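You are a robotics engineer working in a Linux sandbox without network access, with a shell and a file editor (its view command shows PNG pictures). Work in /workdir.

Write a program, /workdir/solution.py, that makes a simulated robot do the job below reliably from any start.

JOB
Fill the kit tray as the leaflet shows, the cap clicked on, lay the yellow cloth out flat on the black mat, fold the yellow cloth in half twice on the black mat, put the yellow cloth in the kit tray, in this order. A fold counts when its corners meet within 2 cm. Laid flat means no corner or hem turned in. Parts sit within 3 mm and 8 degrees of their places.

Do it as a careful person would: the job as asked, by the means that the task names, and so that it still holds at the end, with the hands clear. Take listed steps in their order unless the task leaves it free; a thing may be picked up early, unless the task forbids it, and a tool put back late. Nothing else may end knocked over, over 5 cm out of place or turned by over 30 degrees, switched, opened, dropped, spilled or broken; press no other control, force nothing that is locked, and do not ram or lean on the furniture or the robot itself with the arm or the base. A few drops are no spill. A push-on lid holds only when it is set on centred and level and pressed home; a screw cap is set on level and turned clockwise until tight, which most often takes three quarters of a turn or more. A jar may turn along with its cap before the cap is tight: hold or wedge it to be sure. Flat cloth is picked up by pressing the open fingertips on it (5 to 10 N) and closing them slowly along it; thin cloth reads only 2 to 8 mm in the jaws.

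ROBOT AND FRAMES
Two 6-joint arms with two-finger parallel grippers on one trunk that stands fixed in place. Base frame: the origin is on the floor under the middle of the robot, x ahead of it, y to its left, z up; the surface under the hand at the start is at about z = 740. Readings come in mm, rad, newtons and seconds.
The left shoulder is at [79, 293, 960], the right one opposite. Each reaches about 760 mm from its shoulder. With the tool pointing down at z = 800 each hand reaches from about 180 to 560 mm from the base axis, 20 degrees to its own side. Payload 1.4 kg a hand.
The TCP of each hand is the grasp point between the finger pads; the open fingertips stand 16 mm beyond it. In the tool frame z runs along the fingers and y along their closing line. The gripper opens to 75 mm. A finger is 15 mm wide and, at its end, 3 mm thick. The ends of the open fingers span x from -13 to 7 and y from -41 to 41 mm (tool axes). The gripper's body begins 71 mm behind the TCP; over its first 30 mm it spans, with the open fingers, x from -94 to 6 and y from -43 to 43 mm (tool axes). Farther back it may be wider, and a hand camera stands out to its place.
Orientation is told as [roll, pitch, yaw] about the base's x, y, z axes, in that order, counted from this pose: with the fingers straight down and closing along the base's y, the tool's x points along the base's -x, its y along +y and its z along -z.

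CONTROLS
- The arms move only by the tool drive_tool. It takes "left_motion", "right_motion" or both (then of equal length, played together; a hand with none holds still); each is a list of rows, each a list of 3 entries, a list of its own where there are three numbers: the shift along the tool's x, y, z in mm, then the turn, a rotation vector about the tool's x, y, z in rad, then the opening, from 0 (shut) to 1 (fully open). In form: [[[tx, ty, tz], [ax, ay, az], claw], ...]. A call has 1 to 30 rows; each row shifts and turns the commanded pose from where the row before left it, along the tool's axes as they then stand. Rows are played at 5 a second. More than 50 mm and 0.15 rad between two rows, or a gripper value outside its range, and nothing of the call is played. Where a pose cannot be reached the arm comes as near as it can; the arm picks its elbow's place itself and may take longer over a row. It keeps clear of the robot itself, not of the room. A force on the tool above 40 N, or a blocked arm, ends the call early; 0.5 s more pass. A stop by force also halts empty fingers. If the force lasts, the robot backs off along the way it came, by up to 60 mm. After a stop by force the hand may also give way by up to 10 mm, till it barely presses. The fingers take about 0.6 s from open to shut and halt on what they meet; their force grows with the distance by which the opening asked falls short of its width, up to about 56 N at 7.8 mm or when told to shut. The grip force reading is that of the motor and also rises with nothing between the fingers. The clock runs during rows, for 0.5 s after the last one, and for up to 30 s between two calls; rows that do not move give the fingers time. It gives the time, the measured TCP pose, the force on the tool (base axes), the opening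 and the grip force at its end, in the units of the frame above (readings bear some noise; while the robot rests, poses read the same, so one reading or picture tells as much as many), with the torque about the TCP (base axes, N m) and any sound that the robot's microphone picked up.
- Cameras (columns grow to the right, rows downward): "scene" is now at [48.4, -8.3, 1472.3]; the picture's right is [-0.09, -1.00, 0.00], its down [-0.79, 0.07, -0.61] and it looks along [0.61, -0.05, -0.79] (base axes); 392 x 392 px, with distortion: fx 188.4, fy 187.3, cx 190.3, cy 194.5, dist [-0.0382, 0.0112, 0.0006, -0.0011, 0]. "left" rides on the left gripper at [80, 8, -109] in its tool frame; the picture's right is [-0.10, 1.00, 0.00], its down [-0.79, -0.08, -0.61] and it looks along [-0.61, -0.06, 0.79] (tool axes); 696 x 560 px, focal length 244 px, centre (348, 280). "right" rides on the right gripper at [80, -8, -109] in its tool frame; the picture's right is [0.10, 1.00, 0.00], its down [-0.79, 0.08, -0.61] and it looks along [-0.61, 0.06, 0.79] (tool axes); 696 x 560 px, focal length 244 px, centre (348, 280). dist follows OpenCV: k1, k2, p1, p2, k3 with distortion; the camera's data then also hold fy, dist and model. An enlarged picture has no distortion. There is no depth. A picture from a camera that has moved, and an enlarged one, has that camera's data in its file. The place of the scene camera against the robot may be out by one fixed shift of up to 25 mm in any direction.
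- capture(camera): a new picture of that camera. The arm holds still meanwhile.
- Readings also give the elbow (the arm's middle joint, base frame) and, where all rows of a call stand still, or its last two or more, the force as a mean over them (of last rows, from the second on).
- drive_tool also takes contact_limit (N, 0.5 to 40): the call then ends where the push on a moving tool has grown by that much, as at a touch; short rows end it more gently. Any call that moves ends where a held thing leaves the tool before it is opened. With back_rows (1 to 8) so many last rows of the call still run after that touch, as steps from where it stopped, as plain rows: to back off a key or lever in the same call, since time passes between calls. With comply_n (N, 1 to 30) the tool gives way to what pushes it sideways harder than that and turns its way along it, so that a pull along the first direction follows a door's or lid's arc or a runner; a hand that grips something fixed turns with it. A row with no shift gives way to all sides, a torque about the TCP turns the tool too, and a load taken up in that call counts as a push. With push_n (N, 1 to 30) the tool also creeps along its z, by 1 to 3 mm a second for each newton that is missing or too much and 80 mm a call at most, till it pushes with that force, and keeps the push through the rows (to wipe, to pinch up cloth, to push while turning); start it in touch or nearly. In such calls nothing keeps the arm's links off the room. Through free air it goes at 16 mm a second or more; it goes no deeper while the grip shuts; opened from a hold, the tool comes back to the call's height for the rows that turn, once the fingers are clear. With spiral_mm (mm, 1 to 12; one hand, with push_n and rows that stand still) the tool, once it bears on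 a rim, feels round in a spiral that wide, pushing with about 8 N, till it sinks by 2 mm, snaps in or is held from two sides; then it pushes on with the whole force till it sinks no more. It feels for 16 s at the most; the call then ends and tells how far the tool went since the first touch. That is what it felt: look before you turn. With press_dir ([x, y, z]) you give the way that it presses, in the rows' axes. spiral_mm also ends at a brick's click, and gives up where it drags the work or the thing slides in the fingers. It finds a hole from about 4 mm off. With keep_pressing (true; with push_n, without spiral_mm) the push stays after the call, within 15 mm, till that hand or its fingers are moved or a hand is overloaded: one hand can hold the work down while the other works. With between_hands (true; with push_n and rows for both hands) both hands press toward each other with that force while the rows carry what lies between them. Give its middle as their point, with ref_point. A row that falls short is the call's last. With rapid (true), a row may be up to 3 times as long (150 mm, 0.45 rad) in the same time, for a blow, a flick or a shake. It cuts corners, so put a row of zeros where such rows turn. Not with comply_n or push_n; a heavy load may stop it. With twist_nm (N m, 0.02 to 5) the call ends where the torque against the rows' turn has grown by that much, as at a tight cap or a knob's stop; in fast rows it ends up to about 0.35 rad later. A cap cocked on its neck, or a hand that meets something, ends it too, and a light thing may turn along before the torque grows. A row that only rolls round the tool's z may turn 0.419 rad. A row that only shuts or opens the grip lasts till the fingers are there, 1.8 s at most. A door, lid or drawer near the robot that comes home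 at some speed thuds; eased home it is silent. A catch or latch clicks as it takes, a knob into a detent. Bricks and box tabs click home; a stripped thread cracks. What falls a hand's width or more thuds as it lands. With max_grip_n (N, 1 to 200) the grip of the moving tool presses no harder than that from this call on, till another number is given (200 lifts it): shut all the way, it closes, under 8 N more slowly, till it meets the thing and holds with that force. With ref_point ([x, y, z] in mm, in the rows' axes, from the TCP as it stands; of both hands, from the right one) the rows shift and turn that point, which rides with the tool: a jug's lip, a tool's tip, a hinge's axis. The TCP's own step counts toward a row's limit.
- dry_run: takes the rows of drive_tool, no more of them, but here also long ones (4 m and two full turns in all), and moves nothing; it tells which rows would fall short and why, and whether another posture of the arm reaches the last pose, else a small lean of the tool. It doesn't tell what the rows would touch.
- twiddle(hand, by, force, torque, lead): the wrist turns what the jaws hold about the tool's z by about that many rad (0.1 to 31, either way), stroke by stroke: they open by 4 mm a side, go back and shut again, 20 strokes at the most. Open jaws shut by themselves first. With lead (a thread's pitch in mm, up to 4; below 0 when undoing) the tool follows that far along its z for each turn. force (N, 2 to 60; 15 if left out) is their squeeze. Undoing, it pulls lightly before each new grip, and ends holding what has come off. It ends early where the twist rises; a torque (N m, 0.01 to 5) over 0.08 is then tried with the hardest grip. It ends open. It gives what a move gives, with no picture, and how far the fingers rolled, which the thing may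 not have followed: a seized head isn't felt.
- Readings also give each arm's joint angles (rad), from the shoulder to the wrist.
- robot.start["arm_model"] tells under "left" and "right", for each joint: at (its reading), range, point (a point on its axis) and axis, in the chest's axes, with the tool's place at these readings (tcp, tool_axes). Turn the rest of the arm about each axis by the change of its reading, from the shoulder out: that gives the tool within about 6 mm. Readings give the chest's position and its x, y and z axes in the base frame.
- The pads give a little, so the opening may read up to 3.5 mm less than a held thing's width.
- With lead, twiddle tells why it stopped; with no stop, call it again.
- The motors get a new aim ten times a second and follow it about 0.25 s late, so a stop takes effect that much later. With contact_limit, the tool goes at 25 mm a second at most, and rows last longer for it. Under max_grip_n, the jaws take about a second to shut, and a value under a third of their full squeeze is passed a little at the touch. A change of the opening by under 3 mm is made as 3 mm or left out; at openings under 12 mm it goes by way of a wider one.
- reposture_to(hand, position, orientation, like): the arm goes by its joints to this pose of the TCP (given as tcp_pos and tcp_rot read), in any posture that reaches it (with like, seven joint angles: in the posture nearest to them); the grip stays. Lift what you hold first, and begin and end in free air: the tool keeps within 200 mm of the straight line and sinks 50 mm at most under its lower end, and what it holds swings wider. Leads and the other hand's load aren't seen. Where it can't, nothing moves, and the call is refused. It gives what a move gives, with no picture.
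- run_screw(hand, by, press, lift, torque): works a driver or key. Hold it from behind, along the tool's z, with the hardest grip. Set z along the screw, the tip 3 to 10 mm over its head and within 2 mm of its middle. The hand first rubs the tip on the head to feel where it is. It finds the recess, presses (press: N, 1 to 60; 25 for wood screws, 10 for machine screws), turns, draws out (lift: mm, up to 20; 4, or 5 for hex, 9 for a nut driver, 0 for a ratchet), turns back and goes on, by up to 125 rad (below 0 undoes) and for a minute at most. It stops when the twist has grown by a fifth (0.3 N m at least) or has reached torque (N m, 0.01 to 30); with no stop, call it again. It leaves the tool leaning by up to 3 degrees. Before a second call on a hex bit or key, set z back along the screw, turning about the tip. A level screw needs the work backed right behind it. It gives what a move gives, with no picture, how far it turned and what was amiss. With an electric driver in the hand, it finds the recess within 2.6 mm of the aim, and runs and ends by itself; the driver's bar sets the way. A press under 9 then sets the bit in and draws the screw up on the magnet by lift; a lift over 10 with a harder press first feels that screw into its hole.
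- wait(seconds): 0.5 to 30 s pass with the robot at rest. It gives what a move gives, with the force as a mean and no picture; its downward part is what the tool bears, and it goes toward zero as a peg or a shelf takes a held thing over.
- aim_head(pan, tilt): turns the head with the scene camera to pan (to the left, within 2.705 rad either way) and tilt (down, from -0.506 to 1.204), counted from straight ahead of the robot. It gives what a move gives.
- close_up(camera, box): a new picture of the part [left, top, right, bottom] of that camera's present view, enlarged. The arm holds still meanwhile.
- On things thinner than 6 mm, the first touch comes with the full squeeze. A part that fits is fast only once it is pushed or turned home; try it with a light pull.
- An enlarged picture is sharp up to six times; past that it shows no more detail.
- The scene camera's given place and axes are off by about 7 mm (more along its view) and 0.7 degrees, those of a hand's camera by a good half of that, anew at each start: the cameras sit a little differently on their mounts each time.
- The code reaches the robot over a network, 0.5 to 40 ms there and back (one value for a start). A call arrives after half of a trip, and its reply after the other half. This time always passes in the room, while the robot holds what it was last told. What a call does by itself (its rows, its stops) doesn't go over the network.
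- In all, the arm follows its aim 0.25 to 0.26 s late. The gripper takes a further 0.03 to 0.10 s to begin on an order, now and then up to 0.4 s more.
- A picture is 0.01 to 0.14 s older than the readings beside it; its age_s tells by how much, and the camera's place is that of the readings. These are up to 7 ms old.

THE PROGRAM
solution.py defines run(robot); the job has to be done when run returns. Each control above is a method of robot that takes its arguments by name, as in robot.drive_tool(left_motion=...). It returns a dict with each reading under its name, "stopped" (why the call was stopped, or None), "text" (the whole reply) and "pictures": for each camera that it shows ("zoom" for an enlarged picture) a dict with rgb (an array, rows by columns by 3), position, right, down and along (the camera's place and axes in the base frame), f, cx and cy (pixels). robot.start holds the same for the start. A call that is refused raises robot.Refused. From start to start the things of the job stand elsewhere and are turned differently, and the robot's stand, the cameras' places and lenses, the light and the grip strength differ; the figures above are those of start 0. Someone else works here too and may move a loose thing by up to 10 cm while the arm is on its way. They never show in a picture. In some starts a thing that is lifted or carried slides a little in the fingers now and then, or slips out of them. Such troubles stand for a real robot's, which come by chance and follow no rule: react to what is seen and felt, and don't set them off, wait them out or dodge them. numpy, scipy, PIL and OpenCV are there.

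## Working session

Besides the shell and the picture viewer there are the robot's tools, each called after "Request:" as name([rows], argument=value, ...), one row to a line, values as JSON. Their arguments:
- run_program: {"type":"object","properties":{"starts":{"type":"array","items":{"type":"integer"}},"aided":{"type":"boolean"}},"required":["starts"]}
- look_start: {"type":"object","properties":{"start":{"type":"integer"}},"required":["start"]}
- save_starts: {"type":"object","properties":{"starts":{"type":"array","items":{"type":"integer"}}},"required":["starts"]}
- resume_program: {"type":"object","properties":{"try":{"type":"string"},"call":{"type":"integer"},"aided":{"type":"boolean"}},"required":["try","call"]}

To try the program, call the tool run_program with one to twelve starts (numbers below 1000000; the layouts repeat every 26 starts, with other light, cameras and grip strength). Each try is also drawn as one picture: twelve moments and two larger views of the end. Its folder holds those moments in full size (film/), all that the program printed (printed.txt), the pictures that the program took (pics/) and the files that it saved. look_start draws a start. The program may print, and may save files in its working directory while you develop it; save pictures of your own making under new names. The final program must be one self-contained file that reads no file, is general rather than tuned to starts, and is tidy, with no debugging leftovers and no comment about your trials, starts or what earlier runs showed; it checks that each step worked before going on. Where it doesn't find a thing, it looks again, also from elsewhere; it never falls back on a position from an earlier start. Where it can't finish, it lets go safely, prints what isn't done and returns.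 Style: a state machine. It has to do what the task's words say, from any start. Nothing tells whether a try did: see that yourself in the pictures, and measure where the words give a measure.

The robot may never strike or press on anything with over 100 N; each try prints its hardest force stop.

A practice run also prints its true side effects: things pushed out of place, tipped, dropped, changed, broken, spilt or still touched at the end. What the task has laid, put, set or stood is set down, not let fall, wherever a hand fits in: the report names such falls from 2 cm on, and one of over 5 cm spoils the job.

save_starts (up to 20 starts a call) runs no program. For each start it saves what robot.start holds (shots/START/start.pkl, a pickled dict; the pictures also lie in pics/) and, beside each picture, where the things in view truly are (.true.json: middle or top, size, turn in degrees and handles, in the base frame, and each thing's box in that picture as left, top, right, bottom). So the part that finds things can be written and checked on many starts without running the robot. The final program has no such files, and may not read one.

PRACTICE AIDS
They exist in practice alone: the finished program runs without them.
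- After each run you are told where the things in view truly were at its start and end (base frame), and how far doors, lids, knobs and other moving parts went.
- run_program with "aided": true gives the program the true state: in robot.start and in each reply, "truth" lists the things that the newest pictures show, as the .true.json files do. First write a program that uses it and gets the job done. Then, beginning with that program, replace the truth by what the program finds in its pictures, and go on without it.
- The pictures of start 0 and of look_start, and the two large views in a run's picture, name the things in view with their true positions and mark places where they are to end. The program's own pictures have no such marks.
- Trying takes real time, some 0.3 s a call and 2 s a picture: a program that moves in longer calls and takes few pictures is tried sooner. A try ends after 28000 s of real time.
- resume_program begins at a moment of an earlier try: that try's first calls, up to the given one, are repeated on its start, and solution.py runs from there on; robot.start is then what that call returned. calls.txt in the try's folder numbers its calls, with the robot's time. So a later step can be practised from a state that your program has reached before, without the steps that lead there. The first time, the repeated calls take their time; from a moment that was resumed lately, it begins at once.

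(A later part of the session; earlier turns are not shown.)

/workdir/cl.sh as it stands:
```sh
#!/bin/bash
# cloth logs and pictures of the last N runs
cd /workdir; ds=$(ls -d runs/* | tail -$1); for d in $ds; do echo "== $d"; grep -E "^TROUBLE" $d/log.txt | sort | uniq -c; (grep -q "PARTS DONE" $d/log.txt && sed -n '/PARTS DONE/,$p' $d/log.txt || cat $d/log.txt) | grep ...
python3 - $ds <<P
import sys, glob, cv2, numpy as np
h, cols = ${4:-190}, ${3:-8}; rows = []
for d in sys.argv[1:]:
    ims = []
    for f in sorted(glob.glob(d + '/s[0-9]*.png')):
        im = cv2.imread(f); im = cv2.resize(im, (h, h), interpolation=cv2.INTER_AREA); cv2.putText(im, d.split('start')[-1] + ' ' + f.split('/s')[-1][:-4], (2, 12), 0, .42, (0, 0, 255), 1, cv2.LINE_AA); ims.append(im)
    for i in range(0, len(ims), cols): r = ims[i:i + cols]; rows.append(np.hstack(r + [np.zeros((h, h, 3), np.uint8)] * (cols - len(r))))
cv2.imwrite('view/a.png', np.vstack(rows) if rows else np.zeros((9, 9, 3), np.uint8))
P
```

```bash
cd /workdir; cat src/60_cloth_moves.py src/61_spreading.py
```

```text
# ---------------------------------------------------------------- handling cloth

PINCH_GAP = 50.0
APART = 22.0                                # the least gap between the two arms


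def crowding(gaps):
    """What it costs that the two arms come this near each other."""
    return np.where(gaps > APART, np.clip((APART + 35 - gaps) / 50, 0, 1) ** 2, np.inf)


def tcp_for(tips, axes):
    """The TCP that puts the lowest point of the shut fingertips at tips."""
    return tips - axes @ [-3.0, 0.0, TIP] + UP * 10 * np.abs(axes[..., 2, :1])


def cheapest_pair(options):
    """The cost and the numbers of the cheapest among one or two arms' (costs, balls) that keep them apart, or None."""
    if min(len(costs) for costs, _ in options) == 0:
        return None
    if len(options) == 1:
        return options[0][0].min(), [options[0][0].argmin()]
    for count, enough in ((1, 0.02), (14, 0.3), (50, np.inf)):
        few = [np.argsort(costs)[np.unique((np.linspace(0, 1, count) ** 3 * (len(costs) - 1)).astype(int))] for costs, _ in options]
        (first, (ones, radii)), (second, (others, _)) = options
        gaps = ball_gap((ones[few[0], None], radii), (others[None, few[1]], radii))
        sums = first[few[0], None] + second[few[1]] + crowding(gaps.reshape(*gaps.shape[:2], -1).min(-1))
        if sums.min() - first.min() - second.min() < enough:
            return sums.min(), [numbers[i] for numbers, i in zip(few, np.unravel_index(sums.argmin(), sums.shape))]
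    return None


class ClothHands:
    """Pinches cloth and carries it along paths of the fingertips."""

    TURN, TILT, ROLL = grid(np.arange(-4, 5) * 0.2, np.arange(-9, 13) * 0.1, np.arange(-4, 5) * 0.24)
    SWIVELS = Rotation.from_euler("ZXY", np.stack([TURN, ROLL, -TILT], -1)).as_matrix()

    def __init__(self, rig):
        self.rig = rig
        self.yaw, self.axes, self.bite = {}, {}, {}
        self.holding = set()

    def tip(self, arm):
        position, axes = arm.goal
        return position - tcp_for(np.zeros(3), axes)

    def postures(self, arm, xy, closing, leeway, senses):
        """The costs, yaws and axes of the ways to pinch at xy with the jaws shutting along the line closing."""
        out = heading(xy - arm.base)
        offs = np.arange(-int(leeway / 0.1), int(leeway / 0.1) + 1) * 0.1
        yaws = heading(closing) + np.concatenate([offs + sense * np.pi / 2 for sense in senses])
        yaw, tilt = grid(out + wrap(yaws - out), np.arange(-0.5, 0.96, 0.05))
        axes = hand_axes(yaw, tilt)
        stations = at(xy), at(xy, 60), at(xy + towards(out) * 25, 50), at(xy - towards(out) * 15, 50)
        good = np.all([self.rig.allows(arm, tcp_for(tip, axes), axes) for tip in stations], 0)
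        cost = 0.5 * np.abs(tilt) + 0.1 * (yaw - out) ** 2 + 4 * (towards(yaw) @ closing) ** 2
        return cost[good], yaw[good], axes[good]

    def plan(self, spots, closings, leeway=0.0, senses=None):
        """The cost and each hand's (yaw, axes) for pinching at {arm: xy}, or None.

        A hand that is named in senses must face to that side of its closing line."""
        ways = {arm: self.postures(arm, xy, closings[arm], leeway, [senses[arm]] if arm in (senses or ()) else [1, -1])
                for arm, xy in spots.items()}
        best = cheapest_pair([(cost, arm.balls(tcp_for(at(spots[arm]), axes), axes)) for arm, (cost, _, axes) in ways.items()])
        return best and (best[0], {arm: (ways[arm][1][i], ways[arm][2][i]) for arm, i in zip(ways, best[1])})

    def pose(self, arm, xy, height):
        return tcp_for(at(xy, height), self.axes[arm]), self.axes[arm]

    def slide(self, strokes, push, gaps=None, rows=7, others=None):
        """Press the fingertips on the bench and draw them along {arm: (from, to)} while the jaws go through gaps."""
        paths = dict(others or {})
        for arm, (start, end) in strokes.items():
            touches = self.rig.joint_path(arm, [self.pose(arm, xy, 2) for xy in np.linspace(start, end, rows + 1)])
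            paths[arm] = [q + arm.give(q, -UP * push) for q in touches]
        claws = None if gaps is None else dict.fromkeys(strokes, np.linspace(*gaps, rows + 1) / FULL_GAP)
        return self.rig.play(paths, claws)

    def shove_plan(self, tracks, turn):
        """The cost and the hands' axes for drawing fingertips along {arm: points} while they turn, or None.

        A hand that does it alone has its jaws open, so both of its fingertips must be level."""
        options, ways = [], {}
        for arm, points in tracks.items():
            out = np.arctan2(*(points - arm.base).T[::-1])
            swing, tilt = grid(np.arange(-6, 7) * 0.3, np.arange(0, 0.91, 0.15))
            axes = hand_axes(out.mean() + swing[:, None] + turn * np.linspace(-0.5, 0.5, len(points)), tilt[:, None],
                             out if len(tracks) == 2 else None)
            good = np.all([self.rig.allows(arm, tcp_for(at(points, h), axes), axes) for h in (0, 60)], (0, 2))
            ways[arm], some = axes[good], [0, len(points) // 2, -1]
            balls = arm.balls(tcp_for(at(points), axes[good])[:, some], axes[good][:, some])
            options.append(((0.5 * tilt + 0.1 * swing ** 2)[good], balls))
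        best = cheapest_pair(options)
        return best and (best[0], {arm: ways[arm][i] for arm, i in zip(ways, best[1])})

    def shove(self, tracks, axes, push=4.0):
        """Press the fingertips on the cloth and draw it along {arm: points}."""
        rig, starts = self.rig, {arm: points[0] for arm, points in tracks.items()}
        self.approach(starts, {arm: (0, axes[arm][0]) for arm in tracks}, 0 if len(tracks) == 2 else 64)
        self.hover(starts, 16)
        rig.settle(*starts, within=2.5)
        self.hover(starts, 2, step=6)
        self.slide({arm: (xy, xy) for arm, xy in starts.items()}, push, rows=1)
        aims = {arm: points[-1] for arm, points in tracks.items()}
        ends = {arm: aims[arm] + self.touch(arm) - starts[arm] for arm in tracks}
        touches = {arm: rig.joint_path(arm, zip(tcp_for(at(tracks[arm], 2), axes[arm]), axes[arm])) for arm in tracks}
        rig.play({arm: [q + arm.give(q, -UP * push) for q in touches[arm]] for arm in tracks})
        self.axes = {arm: axes[arm][-1] for arm in tracks}
        for _ in range(3):
            strokes = {arm: (xy, xy + ends[arm] - self.touch(arm)) for arm, xy in aims.items()}
            if max(norm(end - start) for start, end in strokes.values()) < 2:
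                break
            self.slide(strokes, push, rows=1)
            aims = {arm: end for arm, (_, end) in strokes.items()}
        self.rise({arm: self.touch(arm) for arm in tracks})

    def rise(self, spots):
        """Stop pressing at {arm: xy} and lift the hands off the cloth."""
        self.hover(spots, 4, step=50)
        self.rig.play({arm: np.linspace(arm.aim, self.rig.raised(arm, arm.aim, 45), 5)[1:] for arm in spots})

    def touch(self, arm):
        """Where over the bench the fingertips are."""
        position, axes = arm.pose
        return (position - tcp_for(np.zeros(3), axes))[:2]

    def hover(self, spots, height, **options):
        self.follow({arm: [self.pose(arm, xy, height)] for arm, xy in spots.items()}, **options)

    def follow(self, goals, **options):
        if not self.rig.move(goals, **options):
            raise Trouble("a hand was stopped on its way: " + str(self.rig.reply["stopped"]))

    def adopt(self, ways):
        for arm, way in ways.items():
            self.yaw[arm], self.axes[arm] = way

    def approach(self, spots, ways, opening):
        self.adopt(ways)
        self.rig.swing({arm: self.rig.joint_path(arm, [self.pose(arm, xy, 60)])[0] for arm, xy in spots.items()},
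                       claws=dict.fromkeys(spots, opening / FULL_GAP))

    def pinch(self, spots, opening, push=6.0, yielding=None):
        """Pinch the cloth at {arm: xy}, while a hand that holds it already gives slack; True if all hold it."""
        rig, still = self.rig, {arm: (xy, xy) for arm, xy in spots.items()}
        self.hover(spots, 16, claws=dict.fromkeys(spots, opening / FULL_GAP))
        rig.settle(*spots, within=2.5)
        self.hover(spots, 2, step=6)
        self.slide(still, push, rows=2)
        self.holding |= set(spots)
        others = {}
        if yielding is not None:
            start = self.tip(yielding)[:2]
            slack = unit(next(iter(spots.values())) - start) * opening / 2
            others[yielding] = rig.joint_path(yielding, [self.pose(yielding, start + slack * min(i / 5, 1), 8) for i in range(1, 9)])
        if not self.slide(still, push, (opening, 0), others=others):
            rig.sync(*spots)
            self.slide(still, push, (0, 0), 4)
        self.hover(spots, 8, claws=dict.fromkeys(spots, 0))
        return self.holds(*spots)

    def take(self, arm, near, outward, opening=42.0, yielding=None):
        """With the hand hovering near it, pinch the point of the cloth that juts outward; True if it holds."""
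        rig, other, axes = self.rig, self.rig.other(arm), self.axes[arm]
        for attempt in range(3):
            spots = pinch_spots(rig.hand_view(arm), near, outward, unit(axes[:2, 1]), opening)
            positions, turns = tcp_for(np.array([at(spots), at(spots, 55)]), axes), np.tile(axes, (2, len(spots), 1, 1))
            good = rig.allows(arm, positions, turns, 0.05, 10)
            slack = np.r_[unit(near - self.tip(other)[:2]), 0] * opening / 2 * (yielding is not None)
            good &= ball_gap(arm.balls(positions, turns), other.balls(other.goal[0] + slack, other.goal[1])) > APART - 4
            if not good.all(0).any():
                return False
            spot = spots[good.all(0).argmax()]
            self.hover({arm: spot}, 50, claws={arm: opening / FULL_GAP})
            if self.pinch({arm: spot}, opening, yielding=yielding):
                self.bite[arm] = opening
                return True
            opening, near, yielding = opening + 10, spot, None
            self.hover({arm: spot}, 55, claws={arm: opening / FULL_GAP})
            self.holding.discard(arm)
        return False

    def spread(self, outward, opening=PINCH_GAP):
        """Let go by undoing the pinch: press on the cloth and draw the outer fingers along {arm: outward}."""
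        self.axes = {arm: arm.goal[1] for arm in outward}
        spots = {arm: self.tip(arm)[:2] for arm in outward}
        ends = {}
        for arm, axes in self.axes.items():
            ends[arm] = spots[arm] + axes[:2, 1] * np.sign(axes[:2, 1] @ outward[arm]) * (opening / 2 + 5)
        self.hover(spots, 2, step=6)
        self.slide({arm: (xy, xy) for arm, xy in spots.items()}, 4, rows=2)
        self.slide({arm: (spots[arm], ends[arm]) for arm in spots}, 4, (0, opening + 8))
        self.holding -= set(spots)
        self.rise(ends)

    def holds(self, *arms):
        return all(0.5 < arm.gap < 25 for arm in arms)

    def carry_axes(self, arm, tip, turn, last, level=False, trail=None):
        """The hand's possible axes with its fingertips at tip, what they cost in twist of the cloth, and the arm's balls."""
        axes = rot_z(self.yaw[arm] + turn) @ self.SWIVELS @ rot_z(-self.yaw[arm]) @ self.axes[arm]
        cost = self.TURN ** 2 + 0.5 * self.TILT ** 2 + 0.5 * self.ROLL ** 2
        if level and last:
            cost = np.where(self.ROLL == 0, cost + 8 * self.TURN ** 2, np.inf)
        if trail is not None:
            lean = self.ROLL * (left_of(towards(self.yaw[arm] + turn)) @ trail)
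            cost = cost + 30 * (self.TURN ** 2 + self.TILT ** 2) + (0.75 - lean) * (0.5 + 4 * last)
        good = cost < np.inf
        good[good] = self.rig.allows(arm, tcp_for(tip, axes[good]), axes[good], 0.16, 13)
        for side, height in itertools.product((-28, 28), (2, 50)) if level and last else ():
            good[good] = self.rig.allows(arm, tcp_for(at(tip[:2] + axes[good, :2, 1] * side, height), axes[good]), axes[good], 0.05, 8)
        return axes[good], cost[good], arm.balls(tcp_for(tip, axes[good]), axes[good])

    def carry_cost(self, paths, turns, **ending):
        """What it costs to take the hands, turned by turns, along {arm: points}; inf if they cannot go there."""
        stations, total = list(zip(*paths.values())), 0.0
        for i, turn in reversed(list(enumerate(np.broadcast_to(turns, len(stations))))):
            best = cheapest_pair([self.carry_axes(arm, tip, turn, i == len(stations) - 1, **ending)[1:]
                                  for arm, tip in zip(paths, stations[i])])
            if best is None:
                return np.inf
            total += best[0] / len(stations)
        return total

    def carry(self, paths, turn=0.0, step=20.0, **ending):
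        """Take the fingertips along {arm: points} while the hands turn.

        Level ends with both fingertips equally high; with trail, the fingers lean that way to lay the ridge over."""
        points = np.array([[self.tip(arm)] + list(path) for arm, path in paths.items()])
        way = np.r_[0, np.cumsum(norm(np.diff(points, axis=1)).max(0) + 1e-6)]
        marks = np.concatenate([np.linspace(a, b, int((b - a) / 50) + 2)[1:] for a, b in zip(way, way[1:])])
        tips = np.array([[np.interp(marks, way, values) for values in path.T] for path in points]).transpose(2, 0, 1)
        options, choices = [], []
        for mark, station in zip(marks, tips):
            options.append([self.carry_axes(arm, tip, turn * mark / way[-1], mark == marks[-1], **ending) for arm, tip in zip(paths, station)])
            best = cheapest_pair([option[1:] for option in options[-1]])
            if best is None:
                raise Trouble(f"the cloth cannot be carried to {np.round(station.mean(0))}")
            choices.append(best[1])
        goals = {}
        for k, arm in enumerate(paths):
            before, total, backs = arm.goal[1][None], np.zeros(1), []
            for option, choice in zip(options, choices):
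                axes, cost, balls = option[k]
                if len(paths) == 2:
                    centres, radii = option[1 - k][2]
                    cost = cost + np.minimum(crowding(ball_gap(balls, (centres[choice[1 - k]], radii))), 100)
                sums = total + 4 * (3 - axes.reshape(-1, 9) @ before.reshape(-1, 9).T)
                before, total = axes, sums.min(1) + cost
                backs.append(sums.argmin(1))
            index, goals[arm] = total.argmin(), []
            for station, option, choice, back in list(zip(tips, options, choices, backs))[::-1]:
                choice[k], axes, index = index, option[k][0][index], back[index]
                goals[arm].insert(0, (tcp_for(station[k], axes), axes))
            self.yaw[arm], self.axes[arm] = self.yaw[arm] + turn, rot_z(turn) @ self.axes[arm]
        self.follow(goals, step=step)

    def withdraw(self, *arms):
        """Let go of a ridge that lies on its side: open a little and draw the fingers back."""
        self.rig.grip(dict.fromkeys(arms, 0.25), 3)
        self.holding -= set(arms)
< truncated lines 265-269 >
...hey can get there; True if they did."""
        mat = self.rig.mat
        for within in (60, 0, np.inf):
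            tips = np.array([self.tip(arm) for arm in arms])
            if tips[:, 2].max() < TABLE_Z + 40:
                return True
            offset = at(mat.world(np.clip(mat.local(tips.mean(0)), -within, within)), 25) - tips.mean(0)
            with contextlib.suppress(Trouble):
                self.carry({arm: [tip + offset * [1, 1, 0], tip + offset] for arm, tip in zip(arms, tips)})
                return True
        return False

    def let_go(self):
        """Set the cloth down; if two hands cannot do that, one of them leaves it to the other."""
        while self.holding:
            arms = [arm for arm in self.rig.arms if arm in self.holding]
            arms = arms if self.lower(arms) else arms[:1]
            self.rig.grip(dict.fromkeys(arms, 0.6), 5)
            self.holding -= set(arms)
            self.rig.park(*arms)


# ---------------------------------------------------------------- laying the cloth out

class Grab:
    """Two corners of the cloth's outline, and how likely they are the two ends of one of its hems."""

    def __init__(self, outline, left, right):
        self.left, self.right = left, right
        self.chord = norm(left.xy - right.xy)
        self.line = (left.xy - right.xy) / max(self.chord, 1)
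        ahead = (right.index - left.index) % len(outline)
        arc = min(ahead, len(outline) - ahead)
        facing = [max(corner.ahead @ line, corner.behind @ line) for corner, line in ((left, -self.line), (right, self.line))]
        straight = np.exp(-((self.chord - SIDE + 3) / 16) ** 2) * np.prod([0.5 + 0.5 * np.exp(12 * (cosine - 1)) for cosine in facing])
        self.hem = max(straight, 0.4 * np.exp(-((arc - SIDE) / 25) ** 2))
        self.sense = 1 if cross2(self.line, outline.mean(0) - right.xy) > 0 else -1       # the hands move away from the cloth
        self.worth = left.belief * right.belief * (self.hem + 0.05 * self.chord / SIDE) + 0.01 * self.chord / SIDE


class SpreadHands(ClothHands):
    """Lifts the cloth by its corners until it hangs free, and lays it down again while drawing it along."""

    OPENING = 42.0
    HEM_SPAN = SIDE - 2 * OPENING - 12      # between the fingertips, when they hold the two ends of a hem
    HANG = 290.0

    def __init__(self, rig):
        super().__init__(rig)
        self.lanes, self.hints = None, []

    def free(self, points, margin=8.0):
        """Whether cloth that lies at these points keeps off what stands on the bench."""
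        return all((np.abs(frame.local(points)) > half + margin).any(-1).all() for frame, half, _ in self.rig.obstacles.values())

    def lane_paths(self, place, sense, run, span):
        stations = ((run, self.HANG), (run, 195 + 15 * (sense > 0)), (run - 30, 165 + 15 * (sense > 0)), (run - 90, 140), (50, 35), (0, 15))
        return {arm: [at(place.world([sense * (SIDE / 2 - 9 - back), arm.side * span / 2]), height) for back, height in stations]
                for arm in self.rig.arms}

    def lift_paths(self, ends, place):
        """Paths from the two ends of the held edge up and round, to over the place; and the turn."""
        held, width = Frame(ends.mean(0), heading(ends[0] - ends[1]) - np.pi / 2), norm(ends[0] - ends[1])
        turn = wrap(place.yaw - held.yaw)
        frames = [Frame(held.xy + (place.xy - held.xy) * share, held.yaw + turn * share) for share in np.linspace(0, 1, 6)]
        return {arm: [at(frame.world([0, arm.side * width / 2]), height) for frame, height in zip(frames, (80, 200, 260, 280, 290, 290))]
                for arm in self.rig.arms}, turn

    def find_lanes(self):
        """Places on the mat for the flat cloth, best first, each with the way and the run to lay it there."""
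        mat, lanes = self.rig.mat, []
        for yaw, x, y in zip(*grid(mat.yaw + np.arange(-1, 2) * np.pi / 2, [-20, 0, 20, 60, 100], [-38, -20, 0, 20, 38])):
            place = Frame(mat.world([x, y]), yaw)
            middles = {arm: place.world([0, arm.side * (SIDE / 2 - 12)]) for arm in self.rig.arms}
            halving = abs(yaw) < 1 and self.plan(middles, dict.fromkeys(middles, place.axes[0]))
            if not halving or not self.free(polygon_samples(place.world(box_corners([SIDE / 2] * 2)), 8, 0)[0]):
                continue
            self.adopt(dict.fromkeys(self.rig.arms, (yaw, hand_axes(yaw, 0.3))))
            for sense, run in itertools.product((1, -1), (330, 280)):
                paths = self.lane_paths(place, sense, run, self.HEM_SPAN)
                if min(path[0][0] for path in paths.values()) > 205:
                    swept = place.world(np.stack(grid(-sense * np.arange(130, run - 90, 20), np.arange(-125, 126, 25)), -1))
                    cost = self.carry_cost(paths, 0.0, level=True) + halving[0] + np.hypot(x / 20, y / 38) * 0.1 + (x > 20)
                    lanes.append((place, sense, run, cost + 0.2 * (run < 300) + 0.4 * (not self.free(swept))))
        return sorted((lane for lane in lanes if lane[3] < np.inf), key=lambda lane: lane[3])

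    def corners_of(self, outline):
        """The outline's corners, with the belief that each is one of the cloth's own."""
        corners = [corner for corner in find_corners(outline) if self.rig.mat.local(corner.xy)[0] > -MAT_HALF[0] - 22]
        for xy, belief in self.hints:
            xy = outline[(outline @ xy).argmax()] if norm(xy) < 2 else xy
            nearest = min(corners, key=lambda corner: norm(corner.xy - xy))
            if norm(nearest.xy - xy) < 35:
                nearest.belief = 1 - (1 - nearest.belief) * (1 - belief)
        return corners

    def plan_grab(self, grab):
        """The spots, the postures and the lane for laying the cloth by these two corners, and the cost; or None."""
        left, right = self.rig.arms
        spots = {arm: corner.xy + corner.inward * 13 - arm.side * grab.line * self.OPENING / 2
                 for arm, corner in ((left, grab.left), (right, grab.right))}
        span = max(norm(spots[left] - spots[right]) - self.OPENING + 4, self.HEM_SPAN * (grab.hem > 0.2))
        nearer = {arm: xy - arm.side * grab.line * 17 for arm, xy in spots.items()}
        plan = span > 135 and self.plan(nearer, dict.fromkeys(spots, grab.line), 0.5, dict.fromkeys(spots, -1))
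        if not plan:
            return None
        self.adopt(plan[1])
        for place, sense, run, cost in [lane for lane in self.lanes if lane[1] == grab.sense][:12]:
            lift, turn = self.lift_paths(np.array(list(nearer.values())), place)
            if (self.carry_cost(self.lane_paths(place, sense, run, span), turn, level=True) < 2
                    and self.carry_cost(lift, np.linspace(0, turn, 6)) < 2):
                return plan[0] + 0.1 * turn ** 2 + cost, spots, plan[1], (place, sense, run), span
        return None

    def best_grab(self, outline, corners):
        """The most promising pair of corners that the hands can take, with its plan; or None."""
        grabs = [Grab(outline, a, b) for a, b in itertools.permutations(corners, 2) if norm(a.xy - b.xy) > 170]
        best = (0.0, None)
        worths = [grab.worth / self.rig.varied(1.0) ** 3 for grab in grabs]
        for worth, grab in sorted(zip(worths, grabs), key=lambda pair: -pair[0])[:30]:
            plan = worth > best[0] and abs(wrap(heading(grab.line) - np.pi / 2)) < 2.1 and self.plan_grab(grab)
            if plan and worth / (1 + 0.3 * plan[0]) > best[0]:
                best = (worth / (1 + 0.3 * plan[0]), (grab, *plan[1:]))
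        return best[1]

    def lay_by_pair(self, grab, spots, ways, lane, span):
        """True if the cloth was lifted by both corners and laid on the mat."""
        rig, (left, right), (place, sense, _) = self.rig, self.rig.arms, lane
        self.hints = []
        self.approach(spots, ways, self.OPENING)
        if not self.take(left, spots[left], -grab.left.inward, self.OPENING):
            return False
        if not self.take(right, spots[right] + grab.line * 12, -grab.right.inward, self.OPENING, left):
            self.spread({left: grab.line}, self.OPENING)
            return False
        ends = np.array([self.tip(arm)[:2] for arm in rig.arms])
        (lift, turn), width = self.lift_paths(ends, place), norm(ends[0] - ends[1])
        log('   gaps', left.gap, right.gap, 'width', round(width), 'span', round(span), 'turn', round(turn, 2), 'lane', rig.mat.local(place.xy), round(place.yaw, 2), lane[1:], list(self.bite.values()))
        span = max(width, self.HEM_SPAN + 2 * self.OPENING - sum(self.bite.values())) if grab.hem > 0.2 else width - 5
        self.carry({arm: path[:1] for arm, path in lift.items()})
        self.carry({arm: path[1:] for arm, path in lift.items()}, turn)
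        paths = self.lane_paths(*lane, span)
        self.carry({arm: path[:1] for arm, path in paths.items()})
        rig.grip(dict.fromkeys(spots, 0), 3)
        log('   hang', left.gap, right.gap, [(arm.pose[0] - arm.goal[0]).round() for arm in spots]); CLOTH('   hang')
        if G.get('film'):
            FILM('hang')
            for i in range(1, len(paths[left])):
                self.carry({arm: [path[i]] for arm, path in paths.items()}, level=i == len(paths[left]) - 1); FILM('lay')
        else:
            self.carry({arm: path[1:] for arm, path in paths.items()}, level=True)
        kept = self.holds(*spots)
        self.spread({arm: place.axes[1] * arm.side for arm in spots}, self.OPENING)
        for arm, corner in ((left, grab.left), (right, grab.right)):
            self.hints.append((place.world([sense * SIDE / 2, arm.side * (span / 2 + self.OPENING + 6)]), 0.7 * corner.belief))
        self.hints.append((-sense * place.axes[0], 0.6))
        return kept

    def plan_trail(self, corner):
        """The hand, its posture and the path for drawing the cloth out by one corner, so that both hands reach it then; or None."""
        mat, options = self.rig.mat, []
        spot = corner.xy + corner.inward * (13 + self.OPENING / 2)
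        for arm, sense in itertools.product(self.rig.arms, (1, -1)):
            plan = self.plan({arm: spot}, {arm: corner.inward}, 0.8, {arm: sense})
            if plan is None:
                continue
            self.adopt(plan[1])
            lines = []
            for x, y, way in zip(*grid([-60, -20, 20, 60], [-30, 0, 30, 60], np.arange(16) * np.pi / 8)):
                lane = Frame(mat.world([x, y]), way)
                strip = lane.world(np.stack(grid(np.arange(-190, 171, 30), [-70, 0, 70]), -1))
                if self.free(strip, 20) and mat.local(strip)[:, 0].min() > -165 and strip[:, 0].min() > 200:
                    lines.append((norm(lane.xy - [400, 0]) / 300 + 0.6 * np.cos(way) ** 2, lane))
            for cost, lane in sorted(lines, key=lambda line: line[0])[:24]:
                path = [at(lane.world([along, 0]), height) for along, height in ((-190, 335), (-175, 300), (100, 35), (140, 15))]
                turn = wrap(lane.yaw + sense * np.pi / 2 - plan[1][arm][0] + np.pi)
                options.append((cost + plan[0] + self.carry_cost({arm: path}, turn, level=True), arm, spot, plan[1], path, turn))
        best = min(options, key=lambda option: option[0], default=(np.inf,))
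        return best[1:] if best[0] < np.inf else None

    def trail(self, corner, arm, spot, ways, path, turn):
        """True if the cloth was lifted by the corner and drawn out behind it."""
        self.hints = []
        self.approach({arm: spot}, ways, self.OPENING)
        if not self.take(arm, spot, -corner.inward, self.OPENING):
            return False
        start, way = self.tip(arm), unit(path[-1] - path[0] - UP * (path[-1] - path[0])[2])[:2]
        log('   gap', arm.gap, arm.name, 'turn', round(turn, 2), self.rig.mat.local(np.array(path)[[0, -1]]).round())
        self.carry({arm: [start + UP * 70, at(start + (path[0] - start) * 0.3, 280), path[0]]}, turn)
        self.rig.grip({arm: 0}, 3); CLOTH('   hang')
        self.carry({arm: path[1:]}, level=True)
        kept = self.holds(arm)
        self.spread({arm: way}, self.OPENING)
        self.hints = [(path[-1][:2] + way * (self.OPENING + 10), 0.8 * corner.belief), (-way, 0.8)]
        return kept

    def plan_stroke(self, starts, ends):
        """The cost, the tracks and the axes for drawing two points of the cloth to their ends, or None."""
        count, plans = int(norm(ends - starts).max() / 12) + 3, []
        for arms in (self.rig.arms, self.rig.arms[::-1]):
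            tracks = {arm: np.linspace(start, end, count) for arm, start, end in zip(arms, starts, ends)}
            plan = self.shove_plan(tracks, 0.0)
            if plan is not None:
                plans.append((plan[0], tracks, plan[1]))
        return min(plans, key=lambda plan: plan[0], default=None)

    def plan_roll(self, sheet, k):
        """A stroke that rolls out a tucked corner: pressed behind its flap, the cloth is drawn away from it."""
        inward, nick = unit(sheet.centre - sheet.corners[k]), sheet.nicks[k]
        shift = inward * (20 + 2 * nick)
        if self.rig.mat.local(sheet.corners + shift)[:, 0].min() < -MAT_HALF[0] - 22 or not self.free(sheet.outline + shift, 0):
            return None
        for depth, aside in ((290, 0), (255, 0), (230, 60), (230, -60), (190, 100), (190, -100)):
            starts = sheet.corners[k] + np.array([inward * (2 * nick + 15), inward * depth + left_of(inward) * aside])
            plan = self.plan_stroke(starts, starts + shift)
            if plan is not None:
                return plan
        return None

    def fetch(self, spot):
        """True if the cloth was pinched at this spot and set down on the mat."""
        plans = [self.plan({arm: spot}, {arm: left_of(unit(spot - arm.base))}, 1.0) for arm in self.rig.arms]
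        if not any(plans):
            return False
        ways = min(filter(None, plans), key=lambda plan: plan[0])[1]
        spots = dict.fromkeys(ways, spot)
        self.approach(spots, ways, self.OPENING)
        held = self.pinch(spots, self.OPENING)
        self.carry(dict.fromkeys(ways, [at(spot, 60), at(spot + (self.rig.mat.xy - spot) * 0.3, 220)]))
        self.let_go()
        return held

    def plan_smoothing(self, sheet, place):
        """A stroke on two opposite corners that presses them down, squares the cloth up and takes it towards the place."""
        yaw = sheet.frame.yaw + np.clip(wrap(4 * (place.yaw - sheet.frame.yaw)) / 4, -0.25, 0.25)
        aims = Frame(place.xy, yaw).world(box_corners([SIDE / 2 + 2] * 2))
        inward = unit(sheet.centre - sheet.corners)
        needs = np.maximum(sheet.nicks[:2], sheet.nicks[2:]) - sheet.diagonals / 3
        for depth, k in itertools.product((20, 45, 80), np.argsort(-needs)):
            plan = self.plan_stroke((sheet.corners + inward * depth)[k::2], (aims + unit(place.xy - aims) * depth)[k::2])
            if plan is not None:
                return plan
        return None
```

```bash
cd /workdir; ./cl.sh 8 "^zzz" 16 118 >/dev/null; for s in 28 56 39 41 98; do echo == $s; sed -n '/PARTS DONE/,$p' runs/170_start$s/log.txt | grep -E "^#|TROUBLE|grab|roll True|stroke \(|halve|shove|gaps" | sed 's/np.float64//g; s/array//g; s/, /,/g; s/  */ /g; s/\. / /g; s/\.\]/]/g; s/\.,/,/g' | cut -c1-110; done | head -190
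```

```text
== 28
#1 call 218 area 19229 sides [210 151 5 254] diag [257 151] nicks [23.5 7.9 18 14.4] bulge 58.2
 grab ((0.02),(0.29),185,([-55,342]),([-11,162]))
#2 call 243 area 36954 sides [122 424 219 213] diag [398 290] nicks [ 7.6 12.5 112.3 1.8] bulge 21.5
 grab ((0.12),(0.35),249,([-2,47]),([ 45,-197]))
 gaps 1.8 2.1 width 144 span 154 turn -0.08 lane [0 0] 0.0 (-1,330) [42.0,52.0]
TROUBLE a hand was stopped on its way: None
#3 call 291 area 24585 sides [181 65 236 223] diag [171 295] nicks [ 2.6 0.3 1.4 81.2] bulge 30.2
 grab ((0.1),(0.41),243,([ 9,119]),([-125, -84]))
 gaps 1.8 2.4 width 155 span 154 turn 0.45 lane [0 0] 0.0 (-1,330) [42.0,42.0]
#4 call 328 area 32477 sides [109 281 191 198] diag [325 226] nicks [ 1.3 3.7 39.7 0.3] bulge 16.9
 grab ((0.19),(0.33),243,([-123, 130]),([ -1,-80]))
 gaps 3.1 2.4 width 150 span 154 turn -0.62 lane [0 0] 0.0 (1,280) [42.0,42.0]
#5 call 360 area 26677 sides [246 162 51 222] diag [224 210] nicks [ 4.5 10.9 1.8 1.7] bulge 30.0
 grab ((0.35),(0.63),236,([146, 99]),([-66, -5]))
TROUBLE the cloth was not held by both corners
#6 call 370 area 26668 sides [247 163 49 223] diag [225 209] nicks [ 3.4 10.8 1.6 1.9] bulge 30.0
 grab ((0.14),(0.64),236,([146, 99]),([-66, -5]))
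 gaps 5.2 2.4 width 135 span 154 turn 1.24 lane [0 0] 0.0 (-1,330) [42.0,42.0]
#7 call 408 area 34571 sides [108 241 197 206] diag [264 268] nicks [ 4.2 0.4 10.9 6.4] bulge 33.5
 grab ((0.24),(0.36),223,([-134, 118]),([-142,-105]))
TROUBLE the cloth was not held by both corners
#8 call 430 area 32695 sides [122 246 149 217] diag [242 289] nicks [ 1.3 14.9 3.2 7.2] bulge 44.1
 grab ((0.05),(0.36),219,([-135, 134]),([-122, -85]))
TROUBLE the cloth was not held by both corners
#9 call 440 area 32694 sides [122 246 149 217] diag [243 289] nicks [ 1.4 14.9 3 6.8] bulge 44.1
 grab ((0.04),(0.29),186,([ 69,-40]),([-116, -57]))
TROUBLE the cloth was not held by both corners
#10 call 465 area 33525 sides [123 243 167 209] diag [246 285] nicks [ 3.6 13.8 4.8 15.9] bulge 39.5
 grab ((0.05),(0.4),248,([ 14,119]),([ -88,-108]))
 gaps 2.4 2.4 width 157 span 154 turn 0.31 lane [0 0] 0.0 (-1,330) [42.0,42.0]
#11 call 501 area 33472 sides [ 85 264 256 181] diag [296 235] nicks [ 7.4 9.5 32.6 7.9] bulge 6.9
 grab ((0.16),(0.55),252,([-135, 152]),([-109, -98]))
 gaps 7.3 2.4 width 152 span 154 turn -0.12 lane [0 0] 0.0 (-1,330) [42.0,42.0]
#12 call 535 area 32018 sides [ 88 232 242 200] diag [293 225] nicks [13.1 2.1 25.7 8.8] bulge 8.3
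 grab ((0.15),(0.33),231,([-133, 103]),([-109,-126]))
 gaps 7.0 2.1 width 140 span 154 turn -0.13 lane [0 0] 0.0 (-1,330) [42.0,42.0]
#13 call 570 area 26739 sides [316 13 227 237] diag [305 229] nicks [54.2 21.8 9.1 8.7] bulge 209.4
 grab ((0.13),(0.39),240,([-81,129]),([-127,-107]))
TROUBLE a hand was stopped on its way: None
#14 call 598 area 24102 sides [127 427 298 234] diag [300 310] nicks [ 30.1 156.7 68.8 21.9] bulge 171.4
 grab ((0.1),(0.39),178,([-100, 94]),([-133, -82]))
TROUBLE the cloth was not held by both corners
#15 call 608 area 24109 sides [128 428 300 236] diag [301 315] nicks [ 30.8 158.1 69.7 22.6] bulge 168.1
 grab ((0.04),(0.37),211,([46,31]),([-132, -82]))
 gaps 2.1 2.4 width 121 span 154 turn 1.17 lane [0 0] 0.0 (1,280) [42.0,42.0]
#16 call 638 area 47982 sides [236 189 240 206] diag [302 315] nicks [ 1.4 2.6 4.9 18.3] bulge 7.2
 grab ((0.03),(0.01),278,([-79, 74]),([141,-97]))
TROUBLE the cloth was not held by both corners
#17 call 673 area 47790 sides [227 176 254 216] diag [322 296] nicks [ 4.5 6.3 12.4 4.3] bulge 21.6
== 56
#1 call 228 area 18497 sides [261 144 23 292] diag [274 138] nicks [52.8 15.2 0.7 17.7] bulge 164.6
 grab None
#2 call 251 area 24909 sides [ 54 418 192 257] diag [406 288] nicks [ 1.4 14.3 125.5 2 ] bulge 27.0
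 grab ((0.18),(0.36),196,([-127, 24]),([ -43,-153]))
TROUBLE the cloth was not held by both corners
#3 call 277 area 25632 sides [ 94 426 177 236] diag [376 312] nicks [ 9.7 46.8 119.5 0.4] bulge 17.3
 grab ((0.05),(0.81),253,([-23,152]),([ -36,-100]))
 gaps 6.4 2.3 width 186 span 156 turn -0.03 lane [0 0] 0.0 (1,330) [42.0,52.0]
TROUBLE the cloth cannot be carried to [ 226 108 1030]
#4 call 319 area 18812 sides [ 15 245 176 262] diag [246 252] nicks [ 3.4 3.8 39.4 37.4] bulge 220.0
 grab ((0.02),(0.32),215,([ -0,112]),([-73,-90]))
#5 call 342 area 33179 sides [189 191 180 182] diag [209 307] nicks [ 0.6 3.2 21.2 15.5] bulge 24.3
 grab ((0.07),(0.57),250,([-155, -9]),([ 1,-204]))
TROUBLE the cloth was not held by both corners
#6 call 366 area 33609 sides [226 191 175 177] diag [194 330] nicks [ 1.9 13.5 10 17.1] bulge 27.3
 grab ((0.04),(0.34),201,([32, 2]),([ -30,-189]))
 gaps 2.3 3.7 width 114 span 154 turn 0.21 lane [0 0] 0.0 (1,330) [42.0,42.0]
#7 call 400 area 56092 sides [252 216 236 223] diag [320 336] nicks [1.4 0.8 2.6 2.5] bulge 30.5
 grab ((0.15),(0.62),241,([138,129]),([ 84,-105]))
 gaps 2.3 2.1 width 139 span 154 turn 0.19 lane [0 0] 0.0 (1,330) [42.0,42.0]
#8 call 439 area 57071 sides [251 202 243 257] diag [312 359] nicks [ 1 0.3 4.4 15.6] bulge 11.7
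 grab ((0.25),(0.89),246,([132,118]),([ 184,-122]))
 gaps 2.1 2.1 width 154 span 154 turn -0.26 lane [0 0] 0.0 (1,330) [42.0,42.0]
#9 call 477 area 60339 sides [253 261 247 217] diag [354 336] nicks [0.1 1.6 8 1.7] bulge 9.4
 grab ((0.5),(0.76),255,([-126, 126]),([-104,-128]))
 gaps 2.3 2.3 width 158 span 156 turn -0.02 lane [0 0] 0.0 (-1,330) [42.0,42.0]
#10 call 509 area 62698 sides [249 248 251 249] diag [341 363] nicks [ 0.2 0.3 13.6 7.3] bulge 8.9
 stroke ((0.08),[(([108,108]),([5,5])),(([-112, -97]),([ -0,-15]))])
#11 call 525 area 64598 sides [252 253 252 251] diag [355 358] nicks [ 1.2 0.8 11.5 4 ] bulge 3.9
 grab ((0.08),(0.65),237,([-133, 126]),([-127,-110]))
 gaps 2.3 2.3 width 147 span 154 turn 0.06 lane [0 0] 0.0 (-1,330) [42.0,42.0]
#12 call 562 area 63794 sides [247 253 255 246] diag [348 360] nicks [ 2 0.4 11.4 5.6] bulge 3.8
 stroke ((0.08),[(([106,106]),([7,7])),(([-111,-112]),([-2,-1]))])
#13 call 577 area 64788 sides [249 253 255 251] diag [354 359] nicks [ 1.5 1.3 12 4.1] bulge 3.4
 grab ((0.06),(0.4),255,([-128, 127]),([-109,-127]))
 gaps 2.3 2.3 width 157 span 154 turn 0.0 lane [0 0] 0.0 (-1,330) [42.0,42.0]
#14 call 612 area 63488 sides [247 250 253 249] diag [347 360] nicks [1.2 0.4 8.7 6.6] bulge 4.4
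 stroke ((0.08),[(([103,105]),([10, 8])),(([-124,-101]),([ 12,-12]))])
#15 call 630 area 64898 sides [251 252 254 253] diag [355 359] nicks [ 1 0.3 10 4.8] bulge 3.3
 grab ((0.29),(0.89),249,([126,122]),([ 122,-127]))
 gaps 2.3 2.3 width 157 span 154 turn -0.03 lane [0 0] 0.0 (1,330) [42.0,42.0]
#16 call 666 area 64810 sides [250 249 256 253] diag [352 361] nicks [0.4 1.1 5.9 4.2] bulge 3.3
 stroke ((0.08),[(([117,105]),([-4, 8])),(([-112,-107]),([-1,-5]))])
#17 call 683 area 65791 sides [250 254 259 252] diag [358 360] nicks [0.9 0.2 3.8 2.9] bulge 2.4
== 39
#1 call 366 area 13908 sides [ 26 185 114 207] diag [192 214] nicks [7.4 3.3 5.1 5.2] bulge 27.6
 grab ((0.04),(0.38),215,([-59,353]),([-48,138]))
TROUBLE a hand was stopped on its way: None
#2 call 382 area 16742 sides [281 236 118 10] diag [115 274] nicks [ 9.1 42.6 0.4 1.5] bulge 190.5
 grab None
#3 call 410 area 28911 sides [ 61 201 191 273] diag [242 275] nicks [3 8.5 0.5 8.3] bulge 54.2
 grab ((0.34),(0.38),241,([-100, 213]),([-3,-8]))
TROUBLE a hand was stopped on its way: None
#4 call 438 area 26973 sides [273 83 132 223] diag [282 194] nicks [21.6 0.4 11.6 2.7] bulge 25.9
 grab ((0.19),(0.69),255,([-78,216]),([151,103]))
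 gaps 2.4 4.2 width 168 span 156 turn 0.28 lane [20 38] 0.77 (1,280) [42.0,42.0]
#5 call 469 area 29685 sides [277 95 154 207] diag [253 241] nicks [1.1 7.8 5.3 1.2] bulge 40.1
 grab ((0.34),(0.48),240,([-110, 200]),([90,67]))
 gaps 2.4 4.5 width 156 span 154 turn 0.87 lane [0 0] 0.77 (-1,280) [42.0,42.0]
#6 call 504 area 29656 sides [ 58 246 228 219] diag [302 199] nicks [17.5 2.9 14.9 1.3] bulge 35.9
 grab ((0.14),(0.19),258,([74,81]),([ -94,-115]))
TROUBLE the cloth was not held by both corners
#7 call 536 area 31566 sides [ 82 237 229 238] diag [317 205] nicks [30.8 11.3 10.4 2.2] bulge 34.2
 grab ((0.05),(0.4),220,([ -91,-111]),([ 129,-106]))
TROUBLE the cloth was not held by both corners
#8 call 551 area 31565 sides [ 82 238 230 240] diag [318 206] nicks [32.4 10.6 13.2 2.4] bulge 33.3
 grab ((0.05),(0.39),220,([ -90,-112]),([ 129,-106]))
TROUBLE the cloth was not held by both corners
#9 call 566 area 31616 sides [ 85 234 229 240] diag [317 205] nicks [31.7 12.2 9.9 2.8] bulge 33.4
 grab ((0.04),(0.31),179,([91,96]),([-41,-26]))
TROUBLE the cloth was not held by both corners
#10 call 581 area 31547 sides [ 86 233 230 239] diag [317 204] nicks [30.6 13.9 11.8 2.6] bulge 32.7
 grab ((0.03),(0.22),259,([92,95]),([-85,-93]))
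TROUBLE a hand was stopped on its way: None
#11 call 630 area 30040 sides [ 52 243 236 203] diag [289 199] nicks [10.2 10.4 19.5 5.8] bulge 36.4
 grab ((0.02),(0.39),196,([ 4,75]),([ -77,-104]))
#12 call 652 area 28653 sides [172 166 185 217] diag [172 325] nicks [ 1.8 25.4 1.4 2.5] bulge 27.1
 grab ((0.16),(0.33),226,([ 65,131]),([ 56,-95]))
TROUBLE the cloth was not held by both corners
#13 call 679 area 29205 sides [156 174 182 200] diag [182 306] nicks [ 3 19.1 2 3.5] bulge 32.3
 grab ((0.02),(0.06),267,([-44,211]),([ 52,-37]))
#14 call 704 area 20096 sides [ 42 293 153 176] diag [290 197] nicks [ 3.3 12.4 15.4 1.8] bulge 35.9
 grab ((0.02),(0.01),275,([-109, 179]),([ -5,-76]))
#15 call 726 area 16966 sides [243 131 194 57] diag [183 280] nicks [ 0.7 76.8 0.4 2.3] bulge 33.7
 grab None
#16 call 747 area 22589 sides [ 37 274 169 383] diag [273 397] nicks [26.8 0.8 0.5 85.7] bulge 31.6
 grab ((0.07),(0.37),256,([-121, 155]),([-33,-86]))
TROUBLE the cloth was not held by both corners
#17 call 757 area 22601 sides [ 44 272 163 368] diag [266 390] nicks [28.2 0.8 0.7 78.7] bulge 32.2
== 41
#1 call 272 area 19628 sides [216 163 11 258] diag [249 163] nicks [20.2 10 16.2 24.7] bulge 168.5
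 grab None
#2 call 294 area 26767 sides [280 81 354 136] diag [296 367] nicks [ 9.3 3.6 51.1 65.9] bulge 63.6
 grab ((0.06),(0.35),262,([-84,233]),([131, 82]))
 gaps 1.3 1.5 width 138 span 178 turn -0.95 lane [20 20] 0.0 (1,280) [42.0,42.0]
#3 call 327 area 30931 sides [228 243 44 272] diag [300 251] nicks [50.6 10.7 3.7 0.3] bulge 10.6
 grab ((0.16),(0.36),186,([158,160]),([-24,118]))
TROUBLE the cloth was not held by both corners
#4 call 349 area 30727 sides [223 244 47 264] diag [293 253] nicks [42.3 13.3 3.7 1.8] bulge 18.2
 grab ((0.05),(0.68),242,([119,170]),([103,-71]))
 gaps 2.1 2.1 width 152 span 154 turn -0.23 lane [20 20] 0.0 (1,280) [52.0,42.0]
#5 call 394 area 41589 sides [204 185 187 237] diag [278 294] nicks [9.9 1.4 3.6 2.4] bulge 9.4
 grab ((0.1),(0.4),236,([152,157]),([164,-78]))
 gaps 2.3 1.9 width 146 span 154 turn -0.1 lane [20 20] 0.0 (1,280) [42.0,42.0]
#6 call 426 area 47823 sides [204 248 192 233] diag [318 305] nicks [12.4 1.8 14.7 6.8] bulge 10.1
 grab ((0.16),(0.31),230,([-31,137]),([-44,-93]))
 gaps 2.1 1.9 width 145 span 154 turn 0.12 lane [0 0] 0.0 (-1,330) [42.0,42.0]
#7 call 457 area 61108 sides [252 250 249 232] diag [353 342] nicks [15.2 0.9 14 4.7] bulge 4.7
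 stroke ((0.11),[(([104,106]),([8,7])),(([-126,-105]),([13,-8]))])
#8 call 472 area 61858 sides [255 253 249 231] diag [360 338] nicks [ 5.7 1.5 15.7 1.7] bulge 6.1
 roll True
 stroke ((0.08),[(([-101, -94]),([35,37])),(([67,83]),([35,37]))])
#9 call 486 area 62423 sides [252 251 250 237] diag [358 341] nicks [ 4.2 1.1 15.1 5.5] bulge 6.3
 grab ((0.5),(0.9),252,([148,160]),([-104, 158]))
 gaps 2.1 2.1 width 157 span 154 turn 1.35 lane [0 0] 0.0 (-1,330) [42.0,42.0]
#10 call 527 area 49461 sides [253 217 218 191] diag [321 300] nicks [4.1 1.4 3.5 0.6] bulge 28.4
 grab ((0.55),(0.82),252,([-137, 133]),([107, 70]))
 gaps 2.1 2.1 width 154 span 154 turn -1.42 lane [20 20] 0.0 (1,280) [42.0,42.0]
#11 call 558 area 61051 sides [253 249 251 233] diag [344 353] nicks [ 9.2 6.5 13 1.5] bulge 9.9
 stroke ((0.16),[(([154,106]),([-41, 6])),(([-98,-64]),([-15,-49]))])
#12 call 574 area 64391 sides [249 252 258 249] diag [354 358] nicks [4.5 3 3.9 5.5] bulge 5.3
 stroke ((0.08),[(([117,113]),([-5,-0])),(([-105,-109]),([-8,-4]))])
#13 call 591 area 64738 sides [250 251 257 251] diag [357 357] nicks [3.1 2.5 4.2 3.7] bulge 4.9
STATE halve 836.0 35
 halve [ 127 -110] [0.98 0.2 ] right turn 0.2
 gaps 2.3 2.3
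#14 call 644 area 16250 sides [125 122 126 126] diag [180 173] nicks [8.2 2.9 1.9 2.4] bulge 8.6
 shove None ((0.66),([40,63]),-0.75,['left'])
#15 call 662 area 16506 sides [127 122 125 128] diag [184 171] nicks [6.2 0.4 2 1.1] bulge 6.7
#16 call 707 area 15654 sides [131 125 118 121] diag [168 181] nicks [2.8 5.6 2.8 4 ] bulge 5.3
== 98
#1 call 294 area 19734 sides [ 53 188 249 324] diag [188 280] nicks [15.8 1.8 9 88 ] bulge 183.6
 grab ((0.08),(0.38),184,([-131, 171]),([ 53,184]))
TROUBLE the cloth was not held by both corners
#2 call 318 area 23579 sides [251 229 169 18] diag [173 265] nicks [ 2.3 25 2.4 13.8] bulge 45.2
 grab ((0.15),(0.37),198,([-164, 165]),([ 34,178]))
 gaps 2.4 1.8 width 96 span 154 turn -1.53 lane [0 0] 0.0 (-1,330) [42.0,42.0]
#3 call 353 area 60652 sides [242 242 246 250] diag [359 332] nicks [4.1 3.7 5 9.3] bulge 14.4
 grab ((0.48),(0.82),252,([-122, 125]),([-133,-126]))
```

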